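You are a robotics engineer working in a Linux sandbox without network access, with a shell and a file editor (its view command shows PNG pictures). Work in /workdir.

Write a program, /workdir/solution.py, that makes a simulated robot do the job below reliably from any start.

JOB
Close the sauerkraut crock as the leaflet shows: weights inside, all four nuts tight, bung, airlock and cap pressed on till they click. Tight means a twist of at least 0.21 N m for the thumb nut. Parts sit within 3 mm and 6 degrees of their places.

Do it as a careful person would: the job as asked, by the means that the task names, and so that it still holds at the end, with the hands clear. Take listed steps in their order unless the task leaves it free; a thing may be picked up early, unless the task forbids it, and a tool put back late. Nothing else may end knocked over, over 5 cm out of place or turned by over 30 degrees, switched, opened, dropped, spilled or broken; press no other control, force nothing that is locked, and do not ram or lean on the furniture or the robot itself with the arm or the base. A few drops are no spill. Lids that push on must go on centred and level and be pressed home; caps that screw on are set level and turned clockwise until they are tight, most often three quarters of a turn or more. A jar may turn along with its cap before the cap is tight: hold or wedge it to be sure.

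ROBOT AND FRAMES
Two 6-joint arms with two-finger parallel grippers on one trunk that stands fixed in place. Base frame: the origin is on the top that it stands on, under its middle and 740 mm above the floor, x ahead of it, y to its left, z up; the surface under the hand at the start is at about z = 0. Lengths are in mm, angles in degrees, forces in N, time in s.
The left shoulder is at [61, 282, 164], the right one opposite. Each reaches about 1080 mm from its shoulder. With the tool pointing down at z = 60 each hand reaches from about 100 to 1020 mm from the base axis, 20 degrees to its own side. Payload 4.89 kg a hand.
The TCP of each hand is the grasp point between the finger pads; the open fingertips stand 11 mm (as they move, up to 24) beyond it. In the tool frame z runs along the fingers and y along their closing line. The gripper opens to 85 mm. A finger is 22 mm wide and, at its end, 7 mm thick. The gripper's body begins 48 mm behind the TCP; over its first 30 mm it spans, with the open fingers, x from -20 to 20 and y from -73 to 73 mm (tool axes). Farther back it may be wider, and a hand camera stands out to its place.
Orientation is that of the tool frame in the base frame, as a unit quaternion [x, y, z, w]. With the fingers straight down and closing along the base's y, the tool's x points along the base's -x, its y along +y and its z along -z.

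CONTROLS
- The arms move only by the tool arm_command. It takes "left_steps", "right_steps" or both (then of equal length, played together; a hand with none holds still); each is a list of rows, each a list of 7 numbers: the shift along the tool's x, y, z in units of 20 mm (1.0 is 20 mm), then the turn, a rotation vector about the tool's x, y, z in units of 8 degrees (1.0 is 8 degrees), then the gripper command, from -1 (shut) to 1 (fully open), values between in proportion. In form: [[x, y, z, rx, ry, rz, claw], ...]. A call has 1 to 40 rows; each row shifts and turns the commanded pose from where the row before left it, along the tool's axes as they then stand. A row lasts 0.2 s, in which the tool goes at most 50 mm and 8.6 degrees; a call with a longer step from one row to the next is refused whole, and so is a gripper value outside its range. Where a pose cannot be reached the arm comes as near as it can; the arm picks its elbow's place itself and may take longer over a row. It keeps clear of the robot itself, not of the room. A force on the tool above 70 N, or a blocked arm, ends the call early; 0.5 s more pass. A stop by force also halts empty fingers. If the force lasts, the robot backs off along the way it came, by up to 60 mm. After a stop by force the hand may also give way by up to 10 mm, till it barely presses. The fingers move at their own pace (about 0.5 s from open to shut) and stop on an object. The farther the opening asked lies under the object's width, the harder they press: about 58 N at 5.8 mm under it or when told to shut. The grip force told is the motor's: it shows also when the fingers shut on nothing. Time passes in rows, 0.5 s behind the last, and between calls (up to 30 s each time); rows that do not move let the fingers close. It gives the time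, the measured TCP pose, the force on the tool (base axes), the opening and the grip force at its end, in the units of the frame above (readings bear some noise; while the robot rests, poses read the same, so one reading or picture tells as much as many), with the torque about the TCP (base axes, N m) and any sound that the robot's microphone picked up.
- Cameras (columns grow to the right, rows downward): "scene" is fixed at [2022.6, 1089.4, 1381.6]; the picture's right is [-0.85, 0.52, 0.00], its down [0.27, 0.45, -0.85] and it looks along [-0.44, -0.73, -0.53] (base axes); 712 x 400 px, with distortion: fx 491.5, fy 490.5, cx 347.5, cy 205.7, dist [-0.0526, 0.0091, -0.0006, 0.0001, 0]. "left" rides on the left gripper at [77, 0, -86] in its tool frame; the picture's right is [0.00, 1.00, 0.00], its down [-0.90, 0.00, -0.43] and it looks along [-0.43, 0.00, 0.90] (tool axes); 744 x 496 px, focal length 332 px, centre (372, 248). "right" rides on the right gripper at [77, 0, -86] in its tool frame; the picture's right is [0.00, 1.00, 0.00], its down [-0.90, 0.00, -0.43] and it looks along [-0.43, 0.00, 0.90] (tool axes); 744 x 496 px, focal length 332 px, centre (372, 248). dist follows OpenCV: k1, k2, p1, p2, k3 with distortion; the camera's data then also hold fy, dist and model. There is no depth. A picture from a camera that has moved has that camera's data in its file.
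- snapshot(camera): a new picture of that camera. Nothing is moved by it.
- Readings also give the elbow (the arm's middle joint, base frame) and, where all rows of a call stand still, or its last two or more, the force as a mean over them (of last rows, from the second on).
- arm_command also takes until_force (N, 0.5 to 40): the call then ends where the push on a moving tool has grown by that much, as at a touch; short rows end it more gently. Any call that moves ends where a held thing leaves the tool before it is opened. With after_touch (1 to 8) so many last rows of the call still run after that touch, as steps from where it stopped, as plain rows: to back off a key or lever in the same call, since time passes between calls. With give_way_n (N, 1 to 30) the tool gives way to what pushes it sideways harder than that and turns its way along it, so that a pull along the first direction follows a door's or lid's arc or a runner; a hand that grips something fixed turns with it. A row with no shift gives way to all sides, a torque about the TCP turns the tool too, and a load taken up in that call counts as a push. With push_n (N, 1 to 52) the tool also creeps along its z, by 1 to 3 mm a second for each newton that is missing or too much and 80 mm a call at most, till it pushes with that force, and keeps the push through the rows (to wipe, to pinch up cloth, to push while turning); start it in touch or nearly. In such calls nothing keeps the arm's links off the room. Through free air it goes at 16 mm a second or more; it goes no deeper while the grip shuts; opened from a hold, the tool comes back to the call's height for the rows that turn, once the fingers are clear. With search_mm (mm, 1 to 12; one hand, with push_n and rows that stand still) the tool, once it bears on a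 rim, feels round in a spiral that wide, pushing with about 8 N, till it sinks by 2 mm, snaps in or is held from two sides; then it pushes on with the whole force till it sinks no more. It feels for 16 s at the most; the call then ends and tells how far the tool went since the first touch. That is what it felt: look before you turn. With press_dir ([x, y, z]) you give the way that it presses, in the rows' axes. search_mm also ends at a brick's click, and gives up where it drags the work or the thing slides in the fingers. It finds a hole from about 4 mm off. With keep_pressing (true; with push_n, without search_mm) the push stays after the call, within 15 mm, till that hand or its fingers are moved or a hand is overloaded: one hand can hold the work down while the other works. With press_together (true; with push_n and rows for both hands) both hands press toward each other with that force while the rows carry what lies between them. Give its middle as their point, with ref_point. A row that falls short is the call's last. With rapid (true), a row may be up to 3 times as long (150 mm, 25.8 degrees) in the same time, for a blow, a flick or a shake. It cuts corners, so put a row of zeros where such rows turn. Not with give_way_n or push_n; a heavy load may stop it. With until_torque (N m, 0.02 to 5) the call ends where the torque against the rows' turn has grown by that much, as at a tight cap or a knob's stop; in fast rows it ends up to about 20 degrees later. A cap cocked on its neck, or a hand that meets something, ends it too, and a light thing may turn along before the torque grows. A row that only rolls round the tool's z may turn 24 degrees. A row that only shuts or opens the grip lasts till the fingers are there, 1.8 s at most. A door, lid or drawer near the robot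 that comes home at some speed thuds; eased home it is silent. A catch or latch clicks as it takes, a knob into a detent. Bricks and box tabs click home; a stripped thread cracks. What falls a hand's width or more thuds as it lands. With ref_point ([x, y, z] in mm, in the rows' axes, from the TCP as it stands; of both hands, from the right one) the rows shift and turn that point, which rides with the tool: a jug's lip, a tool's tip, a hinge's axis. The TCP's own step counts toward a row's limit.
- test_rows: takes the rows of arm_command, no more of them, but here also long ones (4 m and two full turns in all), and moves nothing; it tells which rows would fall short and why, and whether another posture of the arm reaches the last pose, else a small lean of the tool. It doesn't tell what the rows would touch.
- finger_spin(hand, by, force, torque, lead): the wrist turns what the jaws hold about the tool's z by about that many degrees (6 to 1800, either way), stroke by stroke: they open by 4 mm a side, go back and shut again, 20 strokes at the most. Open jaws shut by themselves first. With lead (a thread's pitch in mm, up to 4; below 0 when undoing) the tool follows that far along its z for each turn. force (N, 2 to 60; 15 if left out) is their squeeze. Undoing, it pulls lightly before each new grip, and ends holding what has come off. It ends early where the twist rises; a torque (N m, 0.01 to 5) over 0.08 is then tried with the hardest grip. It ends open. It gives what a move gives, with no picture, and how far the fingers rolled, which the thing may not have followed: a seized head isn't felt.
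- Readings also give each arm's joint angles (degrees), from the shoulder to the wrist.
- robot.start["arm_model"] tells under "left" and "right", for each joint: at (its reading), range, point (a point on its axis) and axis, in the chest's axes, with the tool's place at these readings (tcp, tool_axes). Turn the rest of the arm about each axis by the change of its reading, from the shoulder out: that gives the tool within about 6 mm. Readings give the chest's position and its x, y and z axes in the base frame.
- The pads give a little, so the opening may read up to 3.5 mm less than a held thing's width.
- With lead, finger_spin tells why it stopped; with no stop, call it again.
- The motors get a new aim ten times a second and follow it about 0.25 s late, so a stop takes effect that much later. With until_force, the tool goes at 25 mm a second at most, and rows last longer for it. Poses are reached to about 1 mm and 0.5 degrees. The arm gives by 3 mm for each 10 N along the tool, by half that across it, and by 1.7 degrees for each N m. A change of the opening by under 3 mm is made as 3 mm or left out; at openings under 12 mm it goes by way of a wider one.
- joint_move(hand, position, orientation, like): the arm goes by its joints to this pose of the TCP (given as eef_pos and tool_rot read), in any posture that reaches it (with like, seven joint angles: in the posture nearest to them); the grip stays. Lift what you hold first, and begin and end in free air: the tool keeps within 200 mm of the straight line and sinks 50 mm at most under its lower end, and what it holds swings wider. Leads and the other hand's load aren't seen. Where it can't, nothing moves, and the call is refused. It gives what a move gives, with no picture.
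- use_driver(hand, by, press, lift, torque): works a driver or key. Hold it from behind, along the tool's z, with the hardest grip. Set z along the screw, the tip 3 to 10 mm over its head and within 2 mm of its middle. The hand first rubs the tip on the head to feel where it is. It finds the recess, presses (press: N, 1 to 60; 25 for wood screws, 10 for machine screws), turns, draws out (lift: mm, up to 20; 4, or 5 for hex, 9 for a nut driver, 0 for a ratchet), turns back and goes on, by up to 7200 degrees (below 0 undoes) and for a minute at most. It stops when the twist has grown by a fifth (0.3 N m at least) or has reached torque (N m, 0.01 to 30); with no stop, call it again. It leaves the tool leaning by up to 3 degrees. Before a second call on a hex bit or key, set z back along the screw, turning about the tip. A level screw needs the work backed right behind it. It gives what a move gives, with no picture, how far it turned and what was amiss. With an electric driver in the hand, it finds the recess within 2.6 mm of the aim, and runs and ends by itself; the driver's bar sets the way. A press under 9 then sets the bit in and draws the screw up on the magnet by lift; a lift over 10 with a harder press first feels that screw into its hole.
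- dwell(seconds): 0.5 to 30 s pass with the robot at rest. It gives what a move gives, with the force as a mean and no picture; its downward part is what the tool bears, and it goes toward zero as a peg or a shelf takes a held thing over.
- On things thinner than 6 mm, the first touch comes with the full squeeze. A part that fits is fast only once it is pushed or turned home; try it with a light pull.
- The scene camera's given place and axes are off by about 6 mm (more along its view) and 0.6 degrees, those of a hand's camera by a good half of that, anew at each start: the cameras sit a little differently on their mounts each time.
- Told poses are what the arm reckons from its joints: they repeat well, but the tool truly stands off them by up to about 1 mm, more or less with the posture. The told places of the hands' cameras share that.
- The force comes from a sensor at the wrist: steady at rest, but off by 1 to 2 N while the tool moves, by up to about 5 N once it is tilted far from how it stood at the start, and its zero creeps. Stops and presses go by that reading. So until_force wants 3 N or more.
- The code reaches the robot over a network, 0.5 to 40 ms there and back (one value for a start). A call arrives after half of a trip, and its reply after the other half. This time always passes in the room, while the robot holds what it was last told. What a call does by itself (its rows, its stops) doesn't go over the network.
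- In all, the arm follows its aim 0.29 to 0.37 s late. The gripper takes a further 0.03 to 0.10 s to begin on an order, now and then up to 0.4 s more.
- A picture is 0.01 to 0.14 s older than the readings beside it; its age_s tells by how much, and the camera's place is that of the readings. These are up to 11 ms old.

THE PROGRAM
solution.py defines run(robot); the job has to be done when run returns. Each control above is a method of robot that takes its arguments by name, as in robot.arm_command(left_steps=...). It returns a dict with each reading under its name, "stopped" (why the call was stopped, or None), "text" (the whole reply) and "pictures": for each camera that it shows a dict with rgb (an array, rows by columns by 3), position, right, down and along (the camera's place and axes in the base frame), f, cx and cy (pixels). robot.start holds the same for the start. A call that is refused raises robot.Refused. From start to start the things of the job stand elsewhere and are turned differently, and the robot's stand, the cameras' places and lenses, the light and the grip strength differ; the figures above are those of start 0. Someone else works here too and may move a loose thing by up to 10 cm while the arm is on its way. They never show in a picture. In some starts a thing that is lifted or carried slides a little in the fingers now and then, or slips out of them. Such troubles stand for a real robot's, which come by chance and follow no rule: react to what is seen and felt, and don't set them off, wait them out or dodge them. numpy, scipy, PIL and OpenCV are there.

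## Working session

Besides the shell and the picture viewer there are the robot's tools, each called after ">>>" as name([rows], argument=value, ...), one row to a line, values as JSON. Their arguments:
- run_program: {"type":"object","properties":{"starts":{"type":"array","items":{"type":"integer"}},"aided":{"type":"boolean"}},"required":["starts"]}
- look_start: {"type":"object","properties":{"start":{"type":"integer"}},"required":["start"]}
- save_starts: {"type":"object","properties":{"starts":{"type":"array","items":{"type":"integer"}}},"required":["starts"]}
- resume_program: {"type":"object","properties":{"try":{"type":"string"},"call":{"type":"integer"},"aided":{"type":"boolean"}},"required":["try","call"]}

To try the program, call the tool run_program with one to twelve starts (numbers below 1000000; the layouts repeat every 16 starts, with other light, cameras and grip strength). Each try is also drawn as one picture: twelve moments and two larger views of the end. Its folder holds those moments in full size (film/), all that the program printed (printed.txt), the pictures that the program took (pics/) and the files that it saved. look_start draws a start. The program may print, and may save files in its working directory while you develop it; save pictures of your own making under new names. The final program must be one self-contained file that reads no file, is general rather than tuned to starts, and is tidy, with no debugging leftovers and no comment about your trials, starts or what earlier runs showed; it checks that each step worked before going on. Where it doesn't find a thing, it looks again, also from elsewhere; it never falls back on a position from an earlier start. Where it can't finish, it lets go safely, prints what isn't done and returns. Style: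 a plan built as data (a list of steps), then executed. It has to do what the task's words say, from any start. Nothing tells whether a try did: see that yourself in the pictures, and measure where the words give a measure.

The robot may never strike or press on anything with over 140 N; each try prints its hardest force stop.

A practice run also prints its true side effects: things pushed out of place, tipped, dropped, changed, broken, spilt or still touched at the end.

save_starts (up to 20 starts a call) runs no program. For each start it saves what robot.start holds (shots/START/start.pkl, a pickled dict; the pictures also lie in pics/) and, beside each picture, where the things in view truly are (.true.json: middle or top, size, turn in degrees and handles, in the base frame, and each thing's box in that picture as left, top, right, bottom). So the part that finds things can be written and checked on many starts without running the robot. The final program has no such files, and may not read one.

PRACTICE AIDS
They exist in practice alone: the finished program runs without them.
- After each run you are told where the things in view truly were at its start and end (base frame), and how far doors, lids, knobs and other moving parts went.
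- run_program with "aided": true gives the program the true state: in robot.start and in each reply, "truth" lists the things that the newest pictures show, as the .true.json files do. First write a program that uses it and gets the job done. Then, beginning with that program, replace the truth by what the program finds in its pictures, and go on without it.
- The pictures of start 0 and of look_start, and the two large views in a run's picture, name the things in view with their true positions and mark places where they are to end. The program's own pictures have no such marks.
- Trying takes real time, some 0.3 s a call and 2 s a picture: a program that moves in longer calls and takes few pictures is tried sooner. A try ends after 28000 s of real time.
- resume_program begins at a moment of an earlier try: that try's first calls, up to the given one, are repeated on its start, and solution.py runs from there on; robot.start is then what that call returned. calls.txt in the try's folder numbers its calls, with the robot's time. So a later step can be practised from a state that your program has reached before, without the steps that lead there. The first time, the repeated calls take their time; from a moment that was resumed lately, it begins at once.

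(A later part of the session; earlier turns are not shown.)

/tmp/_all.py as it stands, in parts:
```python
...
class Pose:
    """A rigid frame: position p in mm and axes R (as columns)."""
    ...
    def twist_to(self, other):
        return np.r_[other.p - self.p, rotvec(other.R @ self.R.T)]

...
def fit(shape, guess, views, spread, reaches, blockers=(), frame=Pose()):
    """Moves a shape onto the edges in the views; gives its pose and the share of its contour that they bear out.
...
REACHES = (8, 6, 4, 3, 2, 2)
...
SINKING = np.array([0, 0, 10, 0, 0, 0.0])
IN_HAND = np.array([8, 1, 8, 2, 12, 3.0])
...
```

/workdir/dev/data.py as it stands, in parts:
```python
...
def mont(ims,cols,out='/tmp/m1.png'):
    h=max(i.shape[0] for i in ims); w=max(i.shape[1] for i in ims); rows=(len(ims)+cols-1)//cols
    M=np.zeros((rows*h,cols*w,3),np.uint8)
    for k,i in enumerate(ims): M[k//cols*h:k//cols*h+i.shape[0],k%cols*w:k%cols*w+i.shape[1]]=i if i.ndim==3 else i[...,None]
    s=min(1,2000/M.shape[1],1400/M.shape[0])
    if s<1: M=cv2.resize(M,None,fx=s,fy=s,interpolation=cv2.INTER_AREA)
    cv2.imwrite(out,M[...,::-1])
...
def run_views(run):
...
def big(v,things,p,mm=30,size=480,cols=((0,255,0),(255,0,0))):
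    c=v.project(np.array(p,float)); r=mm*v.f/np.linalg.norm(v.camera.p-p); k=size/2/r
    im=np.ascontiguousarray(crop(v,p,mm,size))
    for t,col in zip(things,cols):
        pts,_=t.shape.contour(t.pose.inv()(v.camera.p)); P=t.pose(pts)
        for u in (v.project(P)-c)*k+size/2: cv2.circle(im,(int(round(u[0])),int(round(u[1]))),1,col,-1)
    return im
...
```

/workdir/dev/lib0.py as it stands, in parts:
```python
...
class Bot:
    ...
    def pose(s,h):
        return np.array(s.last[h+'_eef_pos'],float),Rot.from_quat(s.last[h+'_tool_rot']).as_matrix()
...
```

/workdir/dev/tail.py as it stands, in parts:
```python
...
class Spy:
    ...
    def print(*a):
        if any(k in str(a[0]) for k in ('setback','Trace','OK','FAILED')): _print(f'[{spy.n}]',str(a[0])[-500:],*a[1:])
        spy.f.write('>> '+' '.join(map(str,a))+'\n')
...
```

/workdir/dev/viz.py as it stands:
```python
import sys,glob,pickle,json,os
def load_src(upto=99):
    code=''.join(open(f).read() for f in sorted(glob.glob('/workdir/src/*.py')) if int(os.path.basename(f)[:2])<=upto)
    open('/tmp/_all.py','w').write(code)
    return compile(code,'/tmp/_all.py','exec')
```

```bash
cd /workdir; cat dev/t2.sh; bash dev/t2.sh 026_start66 214 228 150; echo; bash dev/t2.sh 026_start74 127 141 150; echo; bash dev/t2.sh 026_start74 172 188 150
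```

```text
#!/bin/bash
# t2.sh run fromcall tocall
awk -v a=$2 -v b=$3 '{ if ($1 ~ /^[0-9]+$/) n=$1; if (n>=a && n<=b && $2!="snap") print }' /workdir/runs/$1/trace.txt | sed "s/arm_co //; s/_steps'//; s/'//g; s/stopped in row/STOP/; s/the force on the tool changed by as much as was asked.*/touch/; s/; the commanded pose.*//; s/until_force/uf/; s/ F=\[/ [/; s/, /,/g; s/ t=[0-9.]*//" | sed "s/stops so far[^|]*//" | cut -c1-${4:-150}
214 {left: 23,uf: 8} p=[629.7,397.4,105.3] w=85.2 g=0.1 [0.3,0.2,-0.7] 
>>   recognised [629.7 398.6   4. ] tilt 0 (0.81)
216 {left: 1} p=[629.6,398.5,105.5] w=85.2 g=0.0 [0.3,-0.1,-0.4] 
217 {left: 1} p=[629.6,398.5,105.4] w=40.4 g=0.0 [0.5,0.0,-0.5] 
218 {left: 18,uf: 5} p=[630.0,398.5,36.0] w=40.4 g=0.0 [0.6,0.2,-0.5] 
219 {left: 1} p=[630.1,398.5,36.1] w=29.6 g=61.8 [0.6,0.1,-0.3] 
>>   in hand [ 0.3  0.2 -0.  -0.  -0.   2.9] (0.55)
221 {left: 4,uf: 20} p=[629.5,398.5,54.9] w=29.6 g=61.5 [0.2,-0.1,-0.8] 
      T thumb nut [630.0,398.0,33.0] yaw 2.0 tilt 0 z [23.0,43.0]
222 {left: 6} p=[629.3,398.4,104.9] w=29.6 g=61.4 [0.0,0.3,-0.8] 
      T thumb nut [629.0,398.0,83.0] yaw 2.0 tilt 0 z [73.0,93.0]
223 {left: 16} p=[459.3,37.2,254.7] w=28.8 g=61.4 [0.7,0.7,-0.8] 
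      T thumb nut [459.0,37.0,233.0] yaw -41.0 tilt 0 z [223.0,243.0]
225 {left: 3} p=[441.8,64.7,216.5] w=28.4 g=61.5 [0.7,0.2,-0.8] 
      T thumb nut [442.0,65.0,199.0] yaw -39.0 tilt 0 z [189.0,209.0]
>>   in hand [ 0.   0.   2.5  0.   0.  -0. ] (0.36)
>>   setback: the nut sits badly in the fingers
227 {left: 12} p=[628.5,399.3,225.4] w=28.4 g=62.1 [0.2,0.2,-0.5] 
      T thumb nut [629.0,399.0,211.0] yaw 18.0 tilt 1 z [201.0,222.0]
228 {left: 24,uf: 5} p=[629.2,398.3,105.9] w=28.4 g=61.7 [0.4,0.5,-0.4] 
      T thumb nut [629.0,398.0,92.0] yaw 17.0 tilt 1 z [82.0,102.0]

127 {left: 20,uf: 8} p=[501.7,116.2,106.0] w=85.1 g=0.0 [0.1,-0.3,0.6] 
>>   recognised [502.6 115.7   4. ] tilt 0 (0.75)
129 {left: 1} p=[502.6,116.0,105.3] w=85.1 g=0.1 [0.6,0.1,0.4] 
130 {left: 1} p=[502.5,115.9,105.4] w=40.0 g=0.0 [-0.2,-0.1,0.3] 
131 {left: 18,uf: 5} p=[502.6,115.5,34.9] w=40.0 g=0.1 [0.5,-0.1,0.2] 
132 {left: 1} p=[502.6,115.5,35.0] w=29.7 g=47.6 [0.2,-0.1,0.1] 
>>   in hand [ 0.4 -1.1 -0.   0.   0.   0.1] (0.59)
134 {left: 5,uf: 20} p=[502.5,115.9,55.5] w=29.7 g=48.0 [0.0,-0.2,-0.4] 
      T thumb nut [503.0,116.0,34.0] yaw -163.0 tilt 0 z [24.0,45.0]
      T airlock cup [496.0,343.0,21.0] yaw 148.0 tilt 90 z [1.0,41.0]
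135 {left: 5} p=[502.1,116.1,105.7] w=29.7 g=47.6 [0.7,-0.3,-0.4] 
      T thumb nut [502.0,116.0,85.0] yaw -163.0 tilt 0 z [75.0,95.0]
136 {left: 13} p=[431.2,-130.7,252.9] w=28.3 g=47.9 [0.2,-0.2,-0.1] 
      T thumb nut [431.0,-131.0,232.0] yaw -123.0 tilt 0 z [222.0,242.0]
138 {left: 3} p=[399.7,-122.3,211.9] w=28.3 g=47.7 [0.6,-0.1,-0.5] 
      T thumb nut [400.0,-122.0,191.0] yaw -123.0 tilt 0 z [181.0,201.0]
>>   in hand [-0.  -0.  -1.6  0.   0.  -0. ] (0.23)
>>   setback: the nut sits badly in the fingers
140 {left: 9} p=[502.3,115.9,223.8] w=28.3 g=47.8 [0.8,-0.1,-0.4] 
      T thumb nut [503.0,116.0,203.0] yaw -177.0 tilt 0 z [193.0,213.0]
141 {left: 24,uf: 5} p=[503.0,115.5,106.1] w=28.3 g=47.8 [0.5,0.0,0.8] 

172 {left: 16} p=[502.4,118.8,201.0] w=85.1 g=0.1 [0.1,0.1,-0.1] 
174 {left: 20,uf: 8} p=[503.0,115.1,105.4] w=85.1 g=0.1 [0.4,0.3,0.2] 
>>   recognised [502.1 114.8   4. ] tilt 0 (0.76)
176 {left: 1} p=[503.0,115.2,105.5] w=85.1 g=0.1 [0.5,0.4,0.3] 
177 {left: 1} p=[503.0,115.2,105.4] w=40.3 g=0.0 [0.2,0.2,0.2] 
178 {left: 18,uf: 5} p=[500.5,114.3,35.4] w=40.3 g=0.0 [0.5,-0.3,0.6] 
179 {left: 1} p=[500.8,114.1,35.6] w=29.7 g=47.5 [0.0,-0.2,0.2] 
      T thumb nut [501.0,115.0,14.0] yaw -177.0 tilt 0 z [4.0,24.0]
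>>   in hand [-1.5 -0.7 -0.  -0.  -0.   2.3] (0.59)
181 {left: 5,uf: 20} p=[501.8,114.8,55.1] w=29.7 g=47.9 [0.7,-0.1,-0.8] 
182 {left: 5} p=[502.3,115.8,105.3] w=29.7 g=47.8 [0.4,0.0,-0.7] 
183 {left: 15} p=[432.9,-132.3,252.6] w=29.1 g=47.8 [0.3,-0.3,-0.1] 
185 {left: 3} p=[400.8,-121.6,211.9] w=29.1 g=47.7 [0.9,0.0,0.1] 
>>   in hand [-0.  -0.  -1.5  0.  -0.  -0. ] (0.38)
>>   setback: the nut sits badly in the fingers
187 {left: 11} p=[501.7,114.9,225.5] w=29.1 g=47.5 [0.1,-0.2,-0.4] 
188 {left: 24,uf: 5} p=[502.0,114.5,105.6] w=29.1 g=47.7 [0.6,-0.7,0.1] 
```

```bash
cd /workdir; bash dev/t2.sh 026_start76 448 459 170; echo; bash dev/t2.sh 026_start76 482 494 170; echo;  bash dev/t2.sh 026_start76 517 532 170; echo; bash dev/t2.sh 026_start64 474 484 150; echo;  bash dev/t2.sh 026_start71 102 112 150; echo;  bash dev/t2.sh 026_start79 122 129 150
```

```text
449 {left: 27,uf: 8} p=[475.3,409.2,92.5] w=85.2 g=0.1 [0.8,0.0,1.4] 
>>   recognised [405.  376.7  20.8] tilt 90 (0.61)
>>   costs [inf,20.5]
451 {left: 12} p=[441.6,405.3,224.7] w=85.2 g=0.1 [0.1,0.6,0.1] 
453 {left: 24,uf: 8} p=[441.4,406.3,105.4] w=85.2 g=0.1 [0.3,0.6,1.4] 
>>   recognised [405.4 377.6  20.8] tilt 90 (0.50)
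455 {left: 1} p=[442.7,406.2,104.5] w=85.2 g=0.1 [0.2,0.5,0.3] 
456 {left: 1} p=[442.7,406.2,104.5] w=43.6 g=0.0 [0.1,0.5,0.6] 
457 {left: 18,uf: 5} p=[445.2,389.4,40.1] w=43.6 g=0.0 [0.1,1.3,1.9] STOP 18 (left hand): touch
>>   setback: the fingers met something on their way to the cup
458 {left: 1} p=[445.0,389.2,45.2] w=43.6 g=0.2 [-0.1,1.3,0.1] 
459 {left: 21} p=[288.0,307.9,649.5] w=43.6 g=0.1 [0.4,1.3,0.8] 

483 {right: 10} p=[651.2,-14.8,268.2] w=85.2 g=0.1 [-1.1,-1.0,-0.1] 
>>   cup: off by [-111.6  323.6 -184.8],tilt 90.0,turn 0.0 (0.46)
>>   costs [16.5]
485 {right: 22} p=[286.7,-307.6,650.7] w=85.2 g=0.0 [-1.3,-0.6,-0.5] 
486 {left: 15} p=[496.6,392.9,215.4] w=85.2 g=0.0 [0.6,-0.7,0.5] 
488 {left: 27,uf: 8} p=[496.4,392.9,82.4] w=85.2 g=0.1 [0.2,0.0,0.4] 
>>   recognised [404.6 377.5  20.8] tilt 90 (0.67)
490 {left: 1} p=[496.1,392.0,82.7] w=85.2 g=0.0 [0.0,0.4,0.3] 
491 {left: 1} p=[496.1,392.0,82.2] w=44.8 g=0.1 [0.3,-0.9,0.4] 
492 {left: 18,uf: 5} p=[462.1,386.1,49.0] w=44.4 g=0.0 [0.3,-0.5,0.3] STOP 14 (left hand): touch
>>   setback: the fingers met something on their way to the cup
493 {left: 1} p=[461.7,386.1,54.2] w=44.8 g=0.1 [0.7,0.3,-0.2] 
494 {left: 20} p=[289.8,308.1,650.3] w=44.4 g=0.1 [0.0,0.8,1.1] 

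517 {right: 13} p=[611.7,-43.5,267.7] w=85.2 g=0.1 [-0.9,0.7,-0.8] 
>>   cup: off by [-111.   324.6 -184.8],tilt 90.0,turn 0.0 (0.51)
>>   costs [19.6,24.9]
519 {right: 19} p=[289.7,-308.5,651.2] w=85.2 g=0.0 [-1.5,-0.5,-1.3] 
520 {left: 31} p=[494.0,408.2,228.0] w=84.8 g=0.1 [-0.1,-0.5,0.5] 
522 {left: 30,uf: 8} p=[494.1,408.3,78.5] w=84.8 g=0.0 [0.4,-0.3,0.5] 
>>   recognised [404.2 377.7  20.8] tilt 90 (0.53)
>>   costs [18.2,25.2]
524 {left: 10} p=[485.8,409.5,228.7] w=84.8 g=0.1 [1.2,0.4,0.1] 
526 {left: 27,uf: 8} p=[486.2,409.8,93.3] w=84.8 g=0.0 [0.0,0.0,0.6] 
>>   recognised [404.7 377.5  20.8] tilt 90 (0.51)
528 {left: 1} p=[475.6,407.9,93.3] w=84.8 g=0.1 [0.5,-0.3,0.9] 
529 {left: 1} p=[475.6,407.9,93.3] w=44.8 g=0.0 [0.6,0.1,0.8] 
530 {left: 18,uf: 5} p=[443.2,387.1,34.7] w=44.8 g=0.1 [-0.3,0.3,0.9] 
531 {left: 1} p=[443.3,387.1,34.9] w=34.0 g=60.2 [-0.5,0.2,1.0] 
>>   in hand [-1.4  0.5  0.   0.  -0.  -0.5] (0.54)

474 {left: 19} p=[446.4,423.3,269.0] w=85.2 g=0.0 [0.0,-0.4,0.8] 
476 {left: 30,uf: 8} p=[446.5,423.5,121.9] w=85.2 g=0.1 [-0.4,-0.4,0.6] 
>>   recognised [445.2 423.1   4. ] tilt 0 (0.88)
478 {left: 1} p=[445.3,422.6,120.7] w=85.2 g=0.1 [-0.1,-0.4,0.5] 
479 {left: 1} p=[445.3,423.1,120.9] w=32.0 g=0.0 [-0.3,0.1,1.0] 
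480 {left: 18,uf: 5} p=[445.4,423.3,51.2] w=32.0 g=0.1 [-0.1,0.4,1.6] 
      T airlock float [499.0,430.0,20.0] yaw -145.0 tilt 0 z [4.0,35.0]
481 {left: 1} p=[445.4,423.2,51.2] w=0.0 g=44.9 [-0.2,0.5,1.5] 
482 {left: 1} p=[445.4,423.2,51.1] w=32.0 g=0.0 [-0.2,0.5,1.5] 
>>   setback: the fingers missed the float
483 {left: 1} p=[445.2,423.1,56.6] w=32.0 g=0.1 [0.1,-0.6,0.6] 
484 {left: 22} p=[291.6,312.2,650.3] w=32.0 g=0.1 [0.1,0.0,0.3] 

102 {left: 20} p=[638.7,-72.7,197.7] w=85.2 g=0.0 [-0.7,0.0,-0.1] 
104 {left: 18,uf: 8} p=[637.3,-71.8,111.5] w=85.2 g=0.2 [-1.0,-0.1,0.5] 
>>   recognised [636.8 -71.1   4. ] tilt 0 (0.74)
106 {left: 1} p=[636.3,-71.6,111.7] w=85.2 g=0.2 [-0.1,-0.9,0.5] 
107 {left: 1} p=[636.3,-71.6,111.7] w=52.3 g=0.1 [-0.1,-0.8,0.2] 
108 {left: 18,uf: 5} p=[636.7,-71.5,41.0] w=52.3 g=0.1 [0.1,-1.0,0.1] 
      T crock lid [551.0,-86.0,19.0] yaw 91.0 tilt 0 z [4.0,34.0]
109 {left: 1} p=[636.5,-71.4,40.9] w=0.0 g=37.8 [-0.1,-1.0,-0.1] 
110 {left: 1} p=[636.5,-71.4,40.8] w=52.8 g=0.0 [-0.4,-0.5,0.0] 
>>   setback: the fingers missed the lid
111 {left: 1} p=[636.7,-71.4,46.0] w=52.8 g=0.0 [-0.7,0.1,-0.2] 
112 {left: 26} p=[295.7,311.9,651.5] w=52.8 g=0.0 [-0.5,0.1,-0.3] 

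122 {right: 15} p=[475.9,-47.7,232.5] w=84.8 g=0.0 [-1.2,-0.1,-0.1] 
>>   track crock [-0.2 -0.  -0.1] (0.58) 1
>>   lid: off by [ 0.6 -1.  -0.3],tilt 0.0,turn 0.0 (0.60)
==== step 6 at call 123
>> start nut 1 on its stud
>>   costs [3.5]
124 {right: 18} p=[770.9,-519.3,204.7] w=84.8 g=0.1 [-1.4,0.7,-0.2] 
126 {right: 21,uf: 8} p=[775.1,-518.7,103.7] w=84.8 g=0.1 [-1.1,0.3,0.3] 
>>   recognised [ 739.1 -518.5    6.3] tilt 34 (0.06)
>>   setback: the nut is not where it was
128 {right: 1} p=[775.0,-518.8,109.0] w=84.8 g=0.1 [-1.0,0.2,0.5] 
129 {right: 23} p=[290.4,-312.9,651.6] w=84.8 g=0.0 [-0.2,-0.9,0.3] 
```

```bash
cd /workdir; grep -h "in hand" runs/026_*/trace.txt | awk '{print $NF}' | tr -d '()' | sort -n | head -30 | tr '\n' ' '; echo; python3 - <<'E'
import re,glob,collections
D=collections.defaultdict(list)
for f in sorted(glob.glob('/workdir/runs/026_*/trace.txt')):
    name='';k=0
    for l in open(f):
        if l.startswith('>> ') and l[3]!=' ': name=l
        kind=next((k for k,w in (('weight','weight'),('gasket','gasket'),('cup','airlock cup'),('float','float'),('cap','cap'),('bung','bung'),('nut','nut'),('lid','lid')) if w in name),None)
        if 'recognised' in l: k=0; D[kind,'rec'].append(float(l.split('(')[-1][:4]))
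        if 'in hand' in l: D[kind,'hand%d'%k].append(float(l.split('(')[-1][:4])); k+=1
        m=re.match(r'>>   (\w+): off by.*\((.*)\)',l)
        if m: D[m[1],'insp'].append(float(m[2]))
        m=re.match(r'>>   track (\w+) .*\((.*)\)',l)
        if m: D[m[1],'track'].append(float(m[2]))
for k in sorted(D): v=sorted(D[k]); print(k,len(v),v[:9],'med',v[len(v)//2])
E
grep "   S \|  T " runs/026_start79/trace.txt | head -40
```

```text
0.23 0.36 0.38 0.41 0.42 0.45 0.47 0.47 0.48 0.48 0.49 0.49 0.49 0.49 0.49 0.49 0.49 0.50 0.50 0.50 0.50 0.50 0.50 0.51 0.51 0.51 0.51 0.51 0.51 0.51 
('bung', 'hand0') 10 [0.53, 0.64, 0.66, 0.66, 0.66, 0.67, 0.68, 0.7, 0.74] med 0.67
('bung', 'hand1') 10 [0.53, 0.56, 0.58, 0.58, 0.58, 0.61, 0.62, 0.63, 0.63] med 0.61
('bung', 'insp') 20 [0.73, 0.74, 0.77, 0.77, 0.77, 0.77, 0.79, 0.79, 0.79] med 0.8
('bung', 'rec') 10 [0.56, 0.69, 0.7, 0.72, 0.73, 0.76, 0.79, 0.81, 0.83] med 0.76
('bung', 'track') 10 [0.75, 0.78, 0.82, 0.82, 0.82, 0.83, 0.84, 0.84, 0.86] med 0.83
('cap', 'hand0') 10 [0.6, 0.64, 0.66, 0.68, 0.68, 0.69, 0.73, 0.74, 0.79] med 0.69
('cap', 'hand1') 10 [0.55, 0.56, 0.57, 0.6, 0.7, 0.71, 0.72, 0.75, 0.76] med 0.71
('cap', 'insp') 20 [0.68, 0.69, 0.7, 0.7, 0.71, 0.73, 0.73, 0.74, 0.74] med 0.76
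('cap', 'rec') 10 [0.73, 0.79, 0.81, 0.81, 0.83, 0.83, 0.86, 0.87, 0.88] med 0.83
('cap', 'track') 10 [0.71, 0.72, 0.73, 0.74, 0.75, 0.81, 0.81, 0.82, 0.82] med 0.81
('crock', 'track') 140 [0.48, 0.53, 0.54, 0.55, 0.56, 0.56, 0.56, 0.57, 0.57] med 0.65
('cup', 'hand0') 10 [0.42, 0.54, 0.55, 0.55, 0.57, 0.6, 0.61, 0.62, 0.75] med 0.6
('cup', 'hand1') 10 [0.41, 0.49, 0.53, 0.55, 0.57, 0.57, 0.63, 0.65, 0.74] med 0.57
('cup', 'insp') 22 [0.46, 0.51, 0.54, 0.55, 0.55, 0.55, 0.61, 0.62, 0.63] med 0.65
('cup', 'rec') 17 [0.32, 0.42, 0.48, 0.5, 0.5, 0.51, 0.53, 0.53, 0.53] med 0.53
('cup', 'track') 60 [0.51, 0.51, 0.53, 0.53, 0.54, 0.54, 0.55, 0.55, 0.55] med 0.65
('float', 'hand0') 10 [0.53, 0.57, 0.59, 0.6, 0.61, 0.67, 0.68, 0.69, 0.71] med 0.67
('float', 'hand1') 10 [0.56, 0.56, 0.62, 0.63, 0.63, 0.63, 0.66, 0.68, 0.68] med 0.63
('float', 'insp') 11 [0.67, 0.69, 0.72, 0.76, 0.77, 0.79, 0.79, 0.82, 0.83] med 0.79
('float', 'rec') 11 [0.76, 0.77, 0.79, 0.79, 0.82, 0.85, 0.85, 0.87, 0.87] med 0.85
('gasket', 'hand0') 10 [0.56, 0.57, 0.59, 0.59, 0.61, 0.61, 0.62, 0.63, 0.65] med 0.61
('gasket', 'hand1') 10 [0.57, 0.59, 0.59, 0.6, 0.61, 0.63, 0.65, 0.65, 0.68] med 0.63
('gasket', 'insp') 10 [0.63, 0.63, 0.65, 0.66, 0.68, 0.68, 0.69, 0.7, 0.72] med 0.68
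('gasket', 'rec') 10 [0.72, 0.74, 0.75, 0.75, 0.76, 0.77, 0.78, 0.79, 0.8] med 0.77
('lid', 'hand0') 10 [0.53, 0.53, 0.54, 0.55, 0.56, 0.56, 0.56, 0.58, 0.59] med 0.56
('lid', 'hand1') 10 [0.5, 0.52, 0.53, 0.53, 0.54, 0.54, 0.54, 0.55, 0.56] med 0.54
('lid', 'insp') 11 [0.51, 0.55, 0.55, 0.56, 0.59, 0.59, 0.6, 0.61, 0.62] med 0.59
('lid', 'rec') 11 [0.68, 0.68, 0.71, 0.71, 0.71, 0.72, 0.72, 0.74, 0.74] med 0.72
('lid', 'track') 380 [0.39, 0.4, 0.41, 0.41, 0.43, 0.43, 0.43, 0.43, 0.44] med 0.54
('nut', 'hand0') 43 [0.45, 0.47, 0.47, 0.48, 0.49, 0.49, 0.5, 0.5, 0.5] med 0.55
('nut', 'hand1') 43 [0.23, 0.36, 0.38, 0.49, 0.51, 0.51, 0.52, 0.52, 0.54] med 0.62
('nut', 'insp') 94 [0.53, 0.57, 0.57, 0.58, 0.58, 0.58, 0.6, 0.6, 0.6] med 0.69
('nut', 'rec') 44 [0.06, 0.54, 0.58, 0.61, 0.62, 0.62, 0.63, 0.65, 0.66] med 0.72
('weight', 'hand0') 20 [0.48, 0.5, 0.5, 0.51, 0.52, 0.52, 0.52, 0.53, 0.55] med 0.56
('weight', 'hand1') 20 [0.49, 0.49, 0.49, 0.51, 0.52, 0.53, 0.54, 0.54, 0.55] med 0.56
('weight', 'insp') 20 [0.47, 0.5, 0.53, 0.53, 0.53, 0.54, 0.56, 0.57, 0.57] med 0.59
('weight', 'rec') 20 [0.4, 0.42, 0.49, 0.49, 0.52, 0.53, 0.53, 0.54, 0.57] med 0.58
      T kraut crock [471.0, -36.0, 81.0] yaw 61.0 tilt 0 z [0.0, 161.0]
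      T stoneware weight [457.0, -225.0, 22.0] yaw 89.0 tilt 0 z [4.0, 40.0]
      T stoneware weight [645.0, -413.0, 22.0] yaw 89.0 tilt 0 z [4.0, 40.0]
      T crock gasket [487.0, -393.0, 16.0] yaw 89.0 tilt 0 z [12.0, 19.0]
      T crock lid [625.0, -248.0, 19.0] yaw 89.0 tilt 0 z [4.0, 34.0]
      T airlock float [518.0, 193.0, 20.0] yaw 11.0 tilt 0 z [4.0, 35.0]
      T thumb nut [637.0, -76.0, 10.0] yaw 0.0 tilt 0 z [0.0, 20.0]
      T thumb nut [654.0, 158.0, 14.0] yaw -20.0 tilt 0 z [4.0, 24.0]
      T thumb nut [522.0, 102.0, 15.0] yaw -57.0 tilt 3 z [3.0, 26.0]
      T thumb nut [416.0, 186.0, 14.0] yaw 73.0 tilt 0 z [4.0, 24.0]
      T rubber bung [470.0, 165.0, 16.0] yaw 90.0 tilt 0 z [4.0, 27.0]
      T airlock cup [459.0, 353.0, 21.0] yaw -27.0 tilt 90 z [4.0, 38.0]
      T airlock cap [640.0, 295.0, 10.0] yaw 90.0 tilt 0 z [4.0, 16.0]
      T lid tray [558.0, -322.0, 6.0] yaw 89.0 tilt 0 z [0.0, 12.0]
      T airlock tray [550.0, 255.0, 13.0] yaw 90.0 tilt 0 z [0.0, 26.0]
      T crock leaflet [204.0, 45.0, 133.0] yaw 87.0 tilt 0 z [0.0, 265.0]
   S crock [472.  -35.4  80. ] yaw 61 tilt 0 0.53
   S leaflet [208.2  44.1  -0. ] yaw -2 tilt 0 0.73
   S tray [ 559.5 -319.7    6. ] yaw 89 tilt 0 0.45
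   S tray [551.4 257.    6. ] yaw 90 tilt 0 0.43
   S gasket [ 489.5 -391.8   15.5] yaw -2 tilt 0 0.67
   S lid [ 625.7 -246.5   19. ] yaw 89 tilt 0 0.62
   S stand [470.3 256.8  15. ] yaw -0 tilt 0 0.59
   S weight [ 458.3 -224.7   21.5] yaw 89 tilt 0 0.58
   S weight [ 646.5 -413.2   21.5] yaw 89 tilt 0 0.48
   S float [518.2 195.   19.7] yaw 1 tilt 0 0.70
   S nut [654.5 159.6  14. ] yaw 42 tilt 0 0.69
   S bung [469.2 165.4  15.5] yaw 0 tilt 0 0.65
   S cap [640.3 297.4   9.8] yaw -0 tilt 0 0.62
   S nut [415.4 186.4  14. ] yaw 14 tilt 0 0.62
   S nut [ 742.4 -518.9   14.6] yaw -1 tilt 34 0.67
   S nut [521.  103.5  14. ] yaw 61 tilt 0 0.58
   S cup [462.1 355.1  20.8] yaw 147 tilt 90 0.48
      T yellow t-shirt [390.0, -652.0, 22.0] yaw None tilt None z None
      T stoneware weight [458.0, -225.0, 44.0] yaw 89.0 tilt 0 z [25.0, 62.0]
      T stoneware weight [458.0, -225.0, 94.0] yaw 89.0 tilt 0 z [75.0, 112.0]
      T stoneware weight [464.0, 8.0, 233.0] yaw 63.0 tilt 0 z [214.0, 251.0]
      T stoneware weight [446.0, -24.0, 192.0] yaw 62.0 tilt 0 z [174.0, 210.0]
      T stoneware weight [447.0, -24.0, 117.0] yaw 63.0 tilt 0 z [99.0, 135.0]
      T stoneware weight [448.0, -25.0, 106.0] yaw 63.0 tilt 0 z [88.0, 124.0]
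```

```bash
cd /workdir/dev; export OMP_NUM_THREADS=1; cat > /tmp/t2.py <<'E'
import sys; sys.path.insert(0,'/workdir/dev')
from data import *
ims=[]
for run,n in (('026_start66',226),('026_start74',139),('026_start74',186)):
    V=run_views(run)
    for m in [k for k in V if n-7<=k<=n]:
        v=V[m](); print(run,m,v.held and v.held.kind)
    v=V[n](); t=v.held
    ims.append(big(v,[],t.middle,28,450)); ims.append(big(v,[t],t.middle,28,450))
mont([ims[i] for i in (0,2,4,1,3,5)],3)
E
python3 /tmp/t2.py
```

```text
026_start66 220 None
026_start66 224 nut
026_start66 226 nut
026_start74 133 None
026_start74 137 nut
026_start74 139 nut
026_start74 180 None
026_start74 184 nut
026_start74 186 nut
```

View /tmp/m1.png

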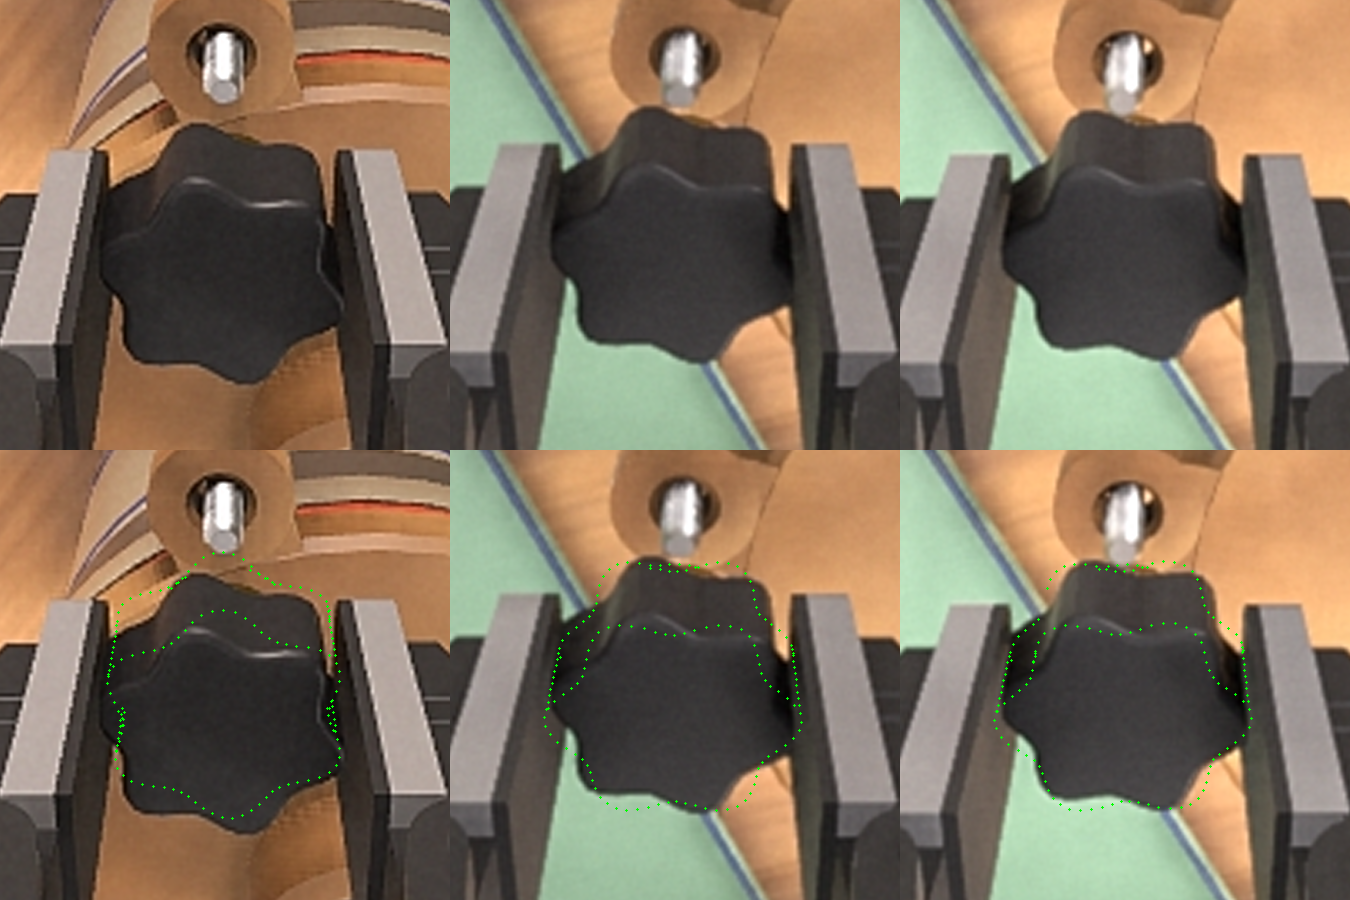

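```bash
cd /workdir/dev; export OMP_NUM_THREADS=1; cat > /tmp/t3.py <<'E'
import sys; sys.path.insert(0,'/workdir/dev')
from data import *
for run in sorted(os.path.basename(d) for d in glob.glob('/workdir/runs/026_*')):
    V=run_views(run); ns=sorted(V)
    for a,b in zip(ns,ns[1:]):
        if V[a].held=='nut' and V[b].held=='nut' and b-a==2:
            v=V[b](); t=v.held; out=[]
            for sp,fr in ((SINKING,Pose()),(SINKING+[0,0,0,0,0,30],Pose()),(IN_HAND,v.tool),(IN_HAND+[0,0,0,0,0,30],v.tool)):
                p,s=fit(t.shape,t.pose,[v],sp,(12,*REACHES),frame=fr); out.append((t.pose.twist_to(p),s))
            if abs(out[1][0][5])>2 or out[0][1]<0.55: print(run[4:],b,*[f'{np.round(w[[0,1,2,5]],1)} {s:.2f} |' for w,s in out])
E
python3 /tmp/t3.py
cat > /tmp/t4.py <<'E'
import sys; sys.path.insert(0,'/workdir/dev')
from data import *
V=run_views('026_start76'); ims=[V[n]().rgb for n in (454,489,527)]
V=run_views('026_start79'); ims+=[V[n]().rgb for n in (127,)]
mont(ims,2)
E
python3 /tmp/t4.py; grep "  T \|   S " ../runs/026_start76/trace.txt | grep -i "cup\|float\|stand\|tray"
```

```text
start66 226 [ 0.   0.   2.5 -0. ] 0.36 | [-0.  -0.   3.2 11.5] 0.52 | [ 0.7 -2.3  1.7  0.4] 0.39 | [ 1.7 -2.3  5.  10.1] 0.47 |
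start67 256 [-0.   0.   1.9 -0. ] 0.54 | [-0.   0.   1.8 -1.8] 0.57 | [ 2.2  0.7 -1.4  0.1] 0.76 | [ 2.2  0.7 -1.4  0.2] 0.76 |
start69 150 [ 0.  -0.  -0.2 -0. ] 0.52 | [ 0.  -0.  -0.2 -0.1] 0.52 | [ 2.2 -1.3 -2.7 -0.1] 0.75 | [ 2.3 -1.3 -2.7 -0.1] 0.75 |
start69 265 [ 0.   0.  -0.1 -0. ] 0.51 | [ 0.   0.  -0.1 -1.6] 0.55 | [ 1.5 -1.2 -2.5 -0.8] 0.75 | [ 1.6 -1.2 -2.6 -1.4] 0.78 |
start73 150 [ 0.  0. -0.  0.] 0.49 | [ 0.   0.  -0.2  1.3] 0.49 | [ 1.6  0.3 -2.4 -0.2] 0.68 | [ 1.6  0.3 -2.4 -0.4] 0.68 |
start73 188 [ 0.   0.   0.1 -0. ] 0.49 | [ 0.   0.   0.1 -0.4] 0.49 | [ 2.1 -3.5 -2.4 -0. ] 0.76 | [ 2.1 -3.5 -2.4  0.1] 0.76 |
start73 227 [-0.  -0.   0.1  0. ] 0.52 | [ 0.   0.  -0.7  6.2] 0.48 | [ 2.5 -0.7 -1.9  1.7] 0.48 | [ 3.1 -0.8 -1.5  6.2] 0.63 |
start73 265 [ 0.  -0.   0.2  0. ] 0.51 | [ 0.  -0.   0.2  0.5] 0.51 | [ 3.3 -1.7 -2.3 -0.7] 0.73 | [ 3.3 -1.7 -2.3 -1.4] 0.74 |
start74 139 [-0.  -0.  -1.6 -0. ] 0.23 | [  0.    0.   -0.7 -15.8] 0.66 | [-0.2  1.2  2.2 -1.2] 0.31 | [  1.4  -0.5  -2.1 -16.5] 0.76 |
start74 186 [-0.  -0.  -1.5 -0. ] 0.38 | [  0.    0.   -0.5 -12.4] 0.62 | [ 0.5 -0.4 -1.2 -1.8] 0.44 | [  1.5  -0.4  -2.3 -11.8] 0.72 |
start74 271 [ 0.   0.  -0.5  0. ] 0.54 | [ 0.   0.  -0.6  0.2] 0.54 | [ 3.1 -1.  -2.2  0.9] 0.59 | [ 2.8 -0.8 -2.3  2.1] 0.61 |
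start74 309 [ 0.   0.  -3.6  0. ] 0.50 | [ 0.   0.  -3.7  2.1] 0.51 | [-0.8  0.5 -3.2  0.3] 0.77 | [-0.8  0.5 -3.2  0.6] 0.77 |
start74 348 [ 0.   0.  -0.2  0. ] 0.52 | [-0.  -0.  -0.5 -4.6] 0.51 | [ 0.7 -1.5 -2.  -0.8] 0.71 | [ 0.8 -1.7 -2.3 -3.3] 0.69 |
start76 228 [ 0.  -0.   0.2  0. ] 0.51 | [0.  0.  0.2 0.4] 0.54 | [ 1.9 -0.3 -2.   1.1] 0.69 | [ 1.7 -0.2 -2.   2.4] 0.69 |
start77 177 [ 0.  -0.  -1.3  0. ] 0.54 | [ 0.  -0.  -1.3  0.8] 0.55 | [ 1.  -0.4 -2.8 -0.7] 0.69 | [ 0.9 -0.5 -2.9 -1.1] 0.69 |
start77 255 [-0.  -0.  -0.5 -0. ] 0.51 | [-0.  -0.  -0.6 -0.4] 0.51 | [ 2.2 -3.4  0.9  0.2] 0.47 | [ 2.  -3.3  1.5  0.3] 0.44 |
start79 168 [-0.  -0.  -0.3  0. ] 0.55 | [ 0.  -0.  -0.4  0.3] 0.55 | [ 1.3 -1.1 -2.5  0.3] 0.66 | [ 1.1 -0.9 -2.2  1. ] 0.66 |
start79 283 [-0.  -0.   1.1 -0. ] 0.36 | [-0.  -0.   1.1 -2.4] 0.36 | [-0.  -1.2 -1.9 -0.2] 0.62 | [-0.  -1.2 -1.8 -0.6] 0.62 |
      T airlock float [435.0, 336.0, 20.0] yaw 66.0 tilt 0 z [4.0, 35.0]
      T airlock cup [444.0, 381.0, 21.0] yaw -165.0 tilt 90 z [4.0, 38.0]
      T lid tray [567.0, -256.0, 6.0] yaw 88.0 tilt 0 z [0.0, 12.0]
      T airlock tray [550.0, 355.0, 13.0] yaw 90.0 tilt 0 z [0.0, 26.0]
   S tray [ 567.7 -257.5    6. ] yaw 88 tilt 0 0.54
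   S tray [551.2 354.5   6. ] yaw 90 tilt 0 0.46
   S stand [471.8 358.3  15. ] yaw -0 tilt 0 0.49
   S float [437.  338.4  19.7] yaw -0 tilt 0 0.62
   S cup [445.3 384.2  20.8] yaw -167 tilt 90 0.54
      T airlock cup [444.0, 384.0, 21.0] yaw 99.0 tilt 90 z [1.0, 41.0]
      T airlock cup [453.0, 390.0, 38.0] yaw 99.0 tilt 90 z [18.0, 57.0]
      T airlock cup [476.0, 405.0, 79.0] yaw 99.0 tilt 90 z [59.0, 99.0]
      T airlock cup [568.0, 79.0, 242.0] yaw 80.0 tilt 1 z [204.0, 280.0]
      T airlock cup [564.0, 63.0, 231.0] yaw 80.0 tilt 1 z [193.0, 269.0]
      T airlock cup [562.0, 61.0, 231.0] yaw 79.0 tilt 1 z [193.0, 269.0]
      T airlock cup [562.0, 61.0, 207.0] yaw 80.0 tilt 1 z [169.0, 245.0]
      T airlock cup [563.0, 61.0, 196.0] yaw 80.0 tilt 1 z [158.0, 234.0]
      T airlock float [436.0, 336.0, 40.0] yaw 67.0 tilt 1 z [25.0, 56.0]
      T airlock float [436.0, 336.0, 90.0] yaw 67.0 tilt 1 z [75.0, 106.0]
      T airlock float [593.0, 42.0, 302.0] yaw 23.0 tilt 0 z [286.0, 317.0]
      T airlock float [562.0, 61.0, 263.0] yaw 23.0 tilt 0 z [247.0, 279.0]
      T airlock float [560.0, 62.0, 234.0] yaw 23.0 tilt 0 z [218.0, 249.0]
      T airlock float [561.0, 61.0, 225.0] yaw 23.0 tilt 0 z [210.0, 241.0]
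      T airlock float [561.0, 61.0, 211.0] yaw 22.0 tilt 0 z [195.0, 226.0]
```

View /tmp/m1.png

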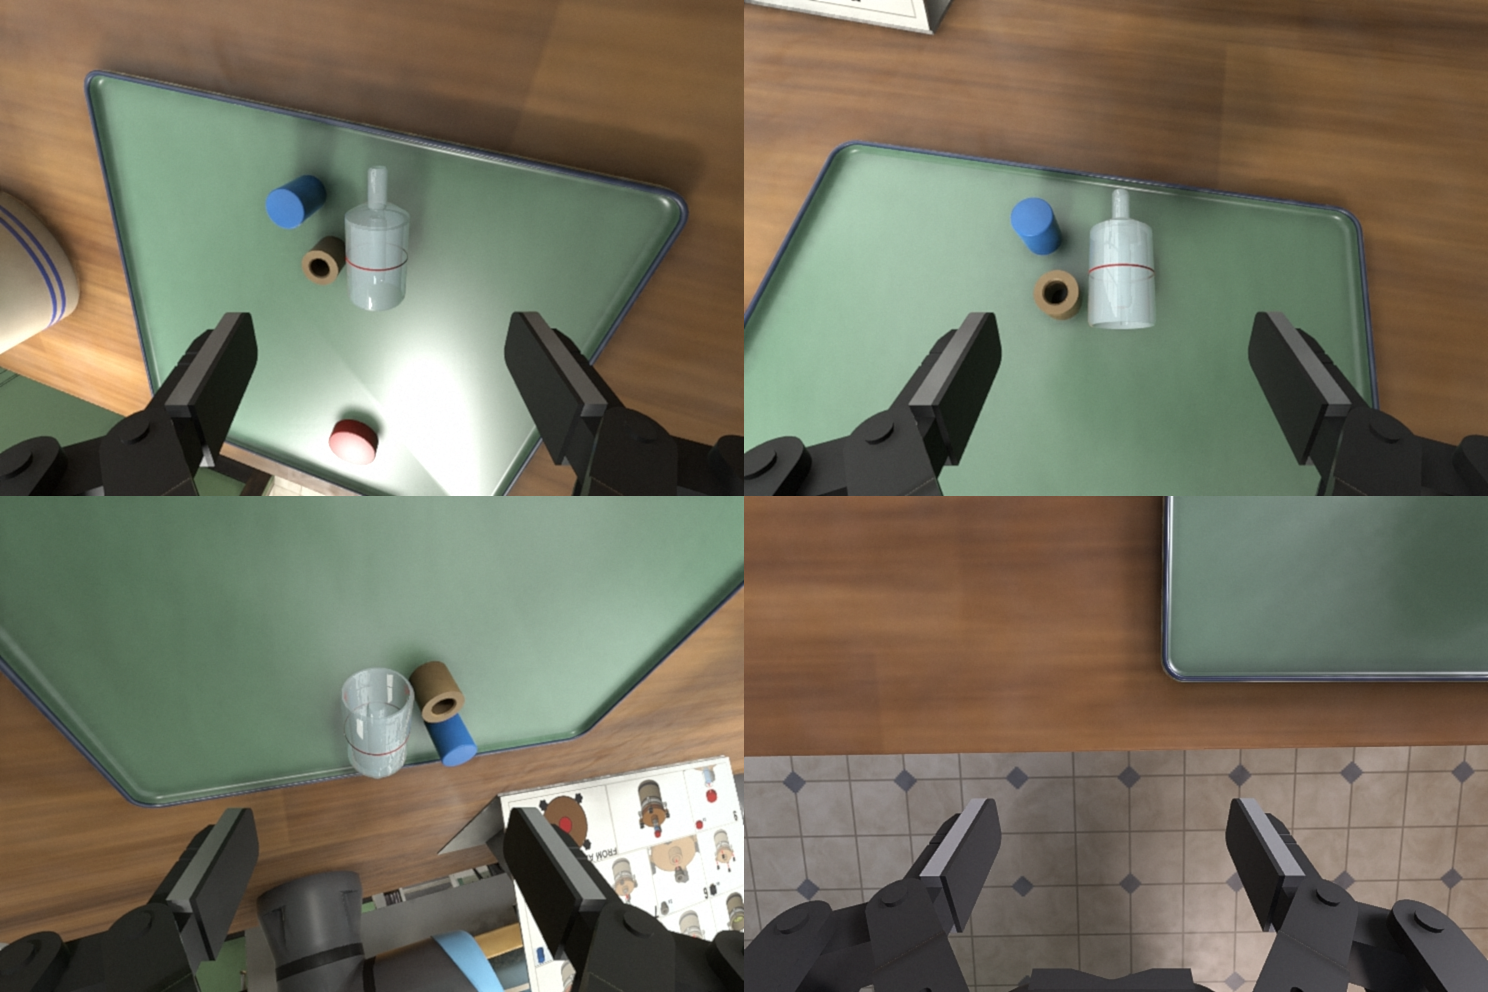

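```bash
cd /workdir; python3 - <<'E'
import re,glob
for f in sorted(glob.glob('/workdir/runs/026_*/trace.txt')):
    name='';L=open(f).read().split('\n'); out=[]
    for i,l in enumerate(L):
        if l.startswith('>> ') and l[3]!=' ': name=l; k=0
        if 'start nut' not in name: continue
        if 'recognised' in l: k=0; out=[]
        if 'in hand' in l:
            out.append(re.sub(r'\s+',' ',l[13:]))
            T=[x for x in L[i-4:i] if 'T thumb' in x]
            if k==1: out.append('tilt '+(re.search(r'tilt (\S+)',T[-1])[1] if T else '-'))
            k+=1
        if 'touch at' in l or 'pushed to' in l or 'searched' in l: out.append(re.sub(r'\s+',' ',l[4:]))
        if 'nut: off' in l: print(f[23:25],' '.join(out)); name=''
E
```

```text
64 [ 0.6 0.4 -0. -0. 0. -0.4] (0.58) [-0. -0. -0.4 0. -0. 0. ] (0.67) tilt 0  touch at [-0.2 0.1 -0.3]  pushed to -0.3
64 [ 0.1 -0.4 -0. 0. -0. -1.9] (0.63) [ 0. 0. 0.5 0. 0. -0. ] (0.62) tilt 0  touch at [-0.6 0.3 0.1]  pushed to 0.1
64 [-0.5 -0.2 -0. -0. -0. 0.5] (0.55) [-0. 0. 1.2 -0. -0. -0. ] (0.55) tilt 0  touch at [-0.3 0.6 1. ]  pushed to 1.0
64 [ 0.5 0.1 -0. 0. -0. -0.4] (0.64) [ 0. 0. -0.5 -0. 0. 0. ] (0.70) tilt 0  touch at [-0.3 0.1 -0.7]  pushed to -0.8
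66 [-0. -0.4 -0. -0. -0. -0.4] (0.61) [ 0. 0. -0.5 -0. 0. 0. ] (0.64) tilt 0  touch at [0.4 0.2 4.2]  pushed to -0.6
66 [-0.2 -0.3 -0. -0. -0. 0.3] (0.65) [-0. -0. -0.4 0. -0. 0. ] (0.66) tilt 0  touch at [ 0.1 0.1 -0.8]  pushed to -0.8
66 [ 0.3 0.2 -0. -0. -0. 2.9] (0.55) [ 0. 0. 2.5 0. 0. -0. ] (0.36) tilt 0
66 [ 0.3 -0.1 -0. -0. 0. 0.4] (0.65) [-0. -0. -0.3 0. -0. 0. ] (0.65) tilt 0  touch at [ 0.5 -0.1 -0.3]  pushed to -0.3
67 [ 1.1 -0.9 -1.9 -1.7 3.5 -0.3] (0.71) [ 0. 0. -0. -0. 0. -0.] (0.72) tilt 4  touch at [ 0.5 -0.2 -0.5]  pushed to -1.1
67 [ 0.9 -1.1 -0. -0. 0. 0.1] (0.48) [ 0. 0. -2. -0. 0. 0.] (0.67) tilt 0  touch at [ 0.6 -0.4 3.3]  pushed to 2.4  searched to [-6.3 -6.3 -2.6]
67 [ 1.3 -1.4 -0. 0. 0. -0.9] (0.51) [ 0. -0. -1.3 0. 0. 0. ] (0.66) tilt 3  touch at [ 0.3 -0. 2.6]  pushed to -1.8
67 [-0.2 -1.5 -0. 0. 0. 0.2] (0.47) [ 2.2 0.7 -1.4 -0.8 2.8 0.1] (0.76) tilt 0  touch at [-0.3 0.2 4.1]  pushed to 4.0  searched to [ 1.5 0.5 -0.8]
69 [-0.4 -0.2 -0. 0. 0. 0.5] (0.50) [ 2.2 -1.3 -2.7 -1. -1.4 -0.1] (0.75) tilt 0  touch at [ 0.3 0.2 -3. ]  pushed to -3.1
69 [ 1.7 -0.7 -2.2 -2.3 -1. -0.8] (0.70) [-0. -0. -0.1 0. -0. 0. ] (0.60) tilt 3  touch at [ 0.9 -0.4 2.7]  pushed to 2.3  searched to [-6.3 -5.4 -2.2]
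69 [ 0.2 -0.2 -0. -0. 0. -1. ] (0.54) [ 1.8 -1.1 -2.3 -0.8 -1.2 0.2] (0.80) tilt 0  touch at [ 0.8 -0.5 1.9]  pushed to -2.5
69 [ 0.7 1.1 -0. 0. 0. 1.6] (0.50) [ 1.5 -1.2 -2.5 1. 1. -0.8] (0.75) tilt 0  touch at [0.4 0.5 2.1]  pushed to 1.9  searched to [ 0.9 -0.8 -2.8]
71 [ 2. -1.2 -3. 1. -0.1 2.3] (0.69) [ 0. 0. 0. -0. -0. 0.] (0.71) tilt 1  touch at [0.1 0.1 3. ]  pushed to 2.6  searched to [ 2.7 -0. -3.1]
71 [ 0.7 -0.1 -0. 0. -0. 0.2] (0.49) [ 0. -0. -1.2 0. 0. -0. ] (0.59) tilt 0  touch at [ 0.1 -0.4 3.7]  pushed to -1.2
71 [ 3. 3. -2.9 0.6 -0.8 -0.4] (0.78) [-0. 0. 0.3 -0. 0. 0. ] (0.70) tilt 1  touch at [-0.2 -0.2 3.6]  pushed to 3.5  searched to [ 3.1 0.1 -2.8]
71 [-0.4 -0.5 -0. -0. -0. -1.1] (0.53) [-0. -0. 1.7 0. -0. 0. ] (0.60) tilt 0  touch at [-0.5 0.3 6.5]  pushed to 1.8  searched to [1.5 0.5 1.6]
73 [ 0.3 -0.5 -0. 0. 0. 0.4] (0.50) [ 0. 0. -0. -0. 0. 0.] (0.49) tilt 0  touch at [-0.3 0.4 -0.4]  pushed to -0.5
73 [ 0.8 -0.3 -0. -0. 0. -0.5] (0.53) [ 2.1 -3.5 -2.4 -3.6 -1.6 -0. ] (0.76) tilt 3  touch at [-0.2 0.5 3. ]  pushed to 2.9  searched to [ 2.2 -1.2 -3.4]
73 [ 0.6 -0.2 -0. -0. -0. -5.4] (0.51) [-0. -0. 0.1 0. -0. 0. ] (0.52) tilt 0  touch at [ 0.4 -0.2 4.6]  pushed to -0.3
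73 [-0.7 0.1 -0. -0. 0. -0.2] (0.47) [ 3.3 -1.7 -2.3 -0.4 -0.2 -0.7] (0.73) tilt 2  touch at [0.1 0.3 3.4]  pushed to 3.2  searched to [ 2.1 0.4 -2.9]
74 [ 0.4 -1.1 -0. 0. 0. 0.1] (0.59) [-0. -0. -1.6 0. 0. -0. ] (0.23) tilt 0
74 [ 0.2 -0.4 -0. -0. 0. -0.5] (0.54) [ 0. 0. -0.5 -0. 0. 0. ] (0.54) tilt 0  touch at [ 0.1 -0.8 3.8]  pushed to -0.6
74 [ 0.3 -0.6 -0. 0. -0. -0.4] (0.55) [-0.8 0.5 -3.2 3.2 5.4 0.3] (0.77) tilt 4  touch at [-0.7 -0.3 4.4]  pushed to 4.3  searched to [ 2.5 -1.8 -1.9]
74 [ 0.7 0.6 -0. -0. -0. 2.2] (0.60) [ 0. 0. -0.2 -0. 0. 0. ] (0.52) tilt 0  touch at [0.4 0.1 3.7]  pushed to -0.6
76 [ 0.6 0.2 -0. -0. 0. -0.2] (0.57) [ 0. 0. -0.4 -0. 0. -0. ] (0.58) tilt 0  touch at [ 0.3 -0.4 3.7]  pushed to -1.0
76 [-0.8 0.8 -0. -0. 0. -0.4] (0.55) [ 0. 0. -0. -0. 0. 0.] (0.60) tilt 0  touch at [-0.1 0.2 4.1]  pushed to 3.9  searched to [-0.1 -2.4 -0.9]
76 [ 0.7 0.3 -0. -0. 0. -1.6] (0.52) [ 0. -0. 0.2 -0. 0. 0. ] (0.51) tilt 0  touch at [ 0.2 0.2 -0.3]  pushed to -0.3
76 [ 0.7 0.5 -0. 0. -0. -1.7] (0.53) [ 0. 0. -0.7 -0. 0. 0. ] (0.56) tilt 0  touch at [ 0.1 -0.3 -1. ]  pushed to -1.0
77 [ 1.3 -1.5 -3.1 -0. 0.1 0.4] (0.70) [ 0. 0. -0. -0. 0. 0.] (0.68) tilt 0  touch at [ 0.5 -0.1 2.8]  pushed to 1.3
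77 [ 0.4 -0.9 -0. -0. 0. -2.1] (0.54) [ 0. -0. -1.3 0. 0. 0. ] (0.54) tilt 0  touch at [-0. -0.1 4.4]  pushed to 3.3  searched to [ 1.3 -0.4 -1.7]
77 [ 1.2 -0.3 -0. -0. 0. -0.5] (0.62) [ 0. 0. -0.3 0. -0. 0. ] (0.61) tilt 0  touch at [ 0. -0.3 4.3]  pushed to -0.9
77 [ 0.1 0.9 -0. 0. 0. 0.1] (0.49) [-0. -0. -0.5 0. -0. -0. ] (0.51) tilt 0  touch at [ 0.6 0. -1. ]  pushed to -1.0
79 
79 [-0.7 -0.1 -0. -0. 0. 1.2] (0.60) [ 0. 0. -0.2 -0. 0. -0. ] (0.61) tilt 0  touch at [-0.4 -0.1 4.8]  pushed to -0.5
79 [ 0.3 0.9 -0. 0. -0. 2.9] (0.55) [ 0. -0. 0. 0. -0. -0.] (0.56) tilt 0  touch at [-0.2 0.7 -0.3]  pushed to -0.4
79 [ 0.2 1.4 -0. -0. 0. -0.7] (0.45) [-0. -1.2 -1.9 2.8 1.5 -0.2] (0.62) tilt 2  touch at [ 0.5 -0.3 -2.2]  pushed to -2.2
```

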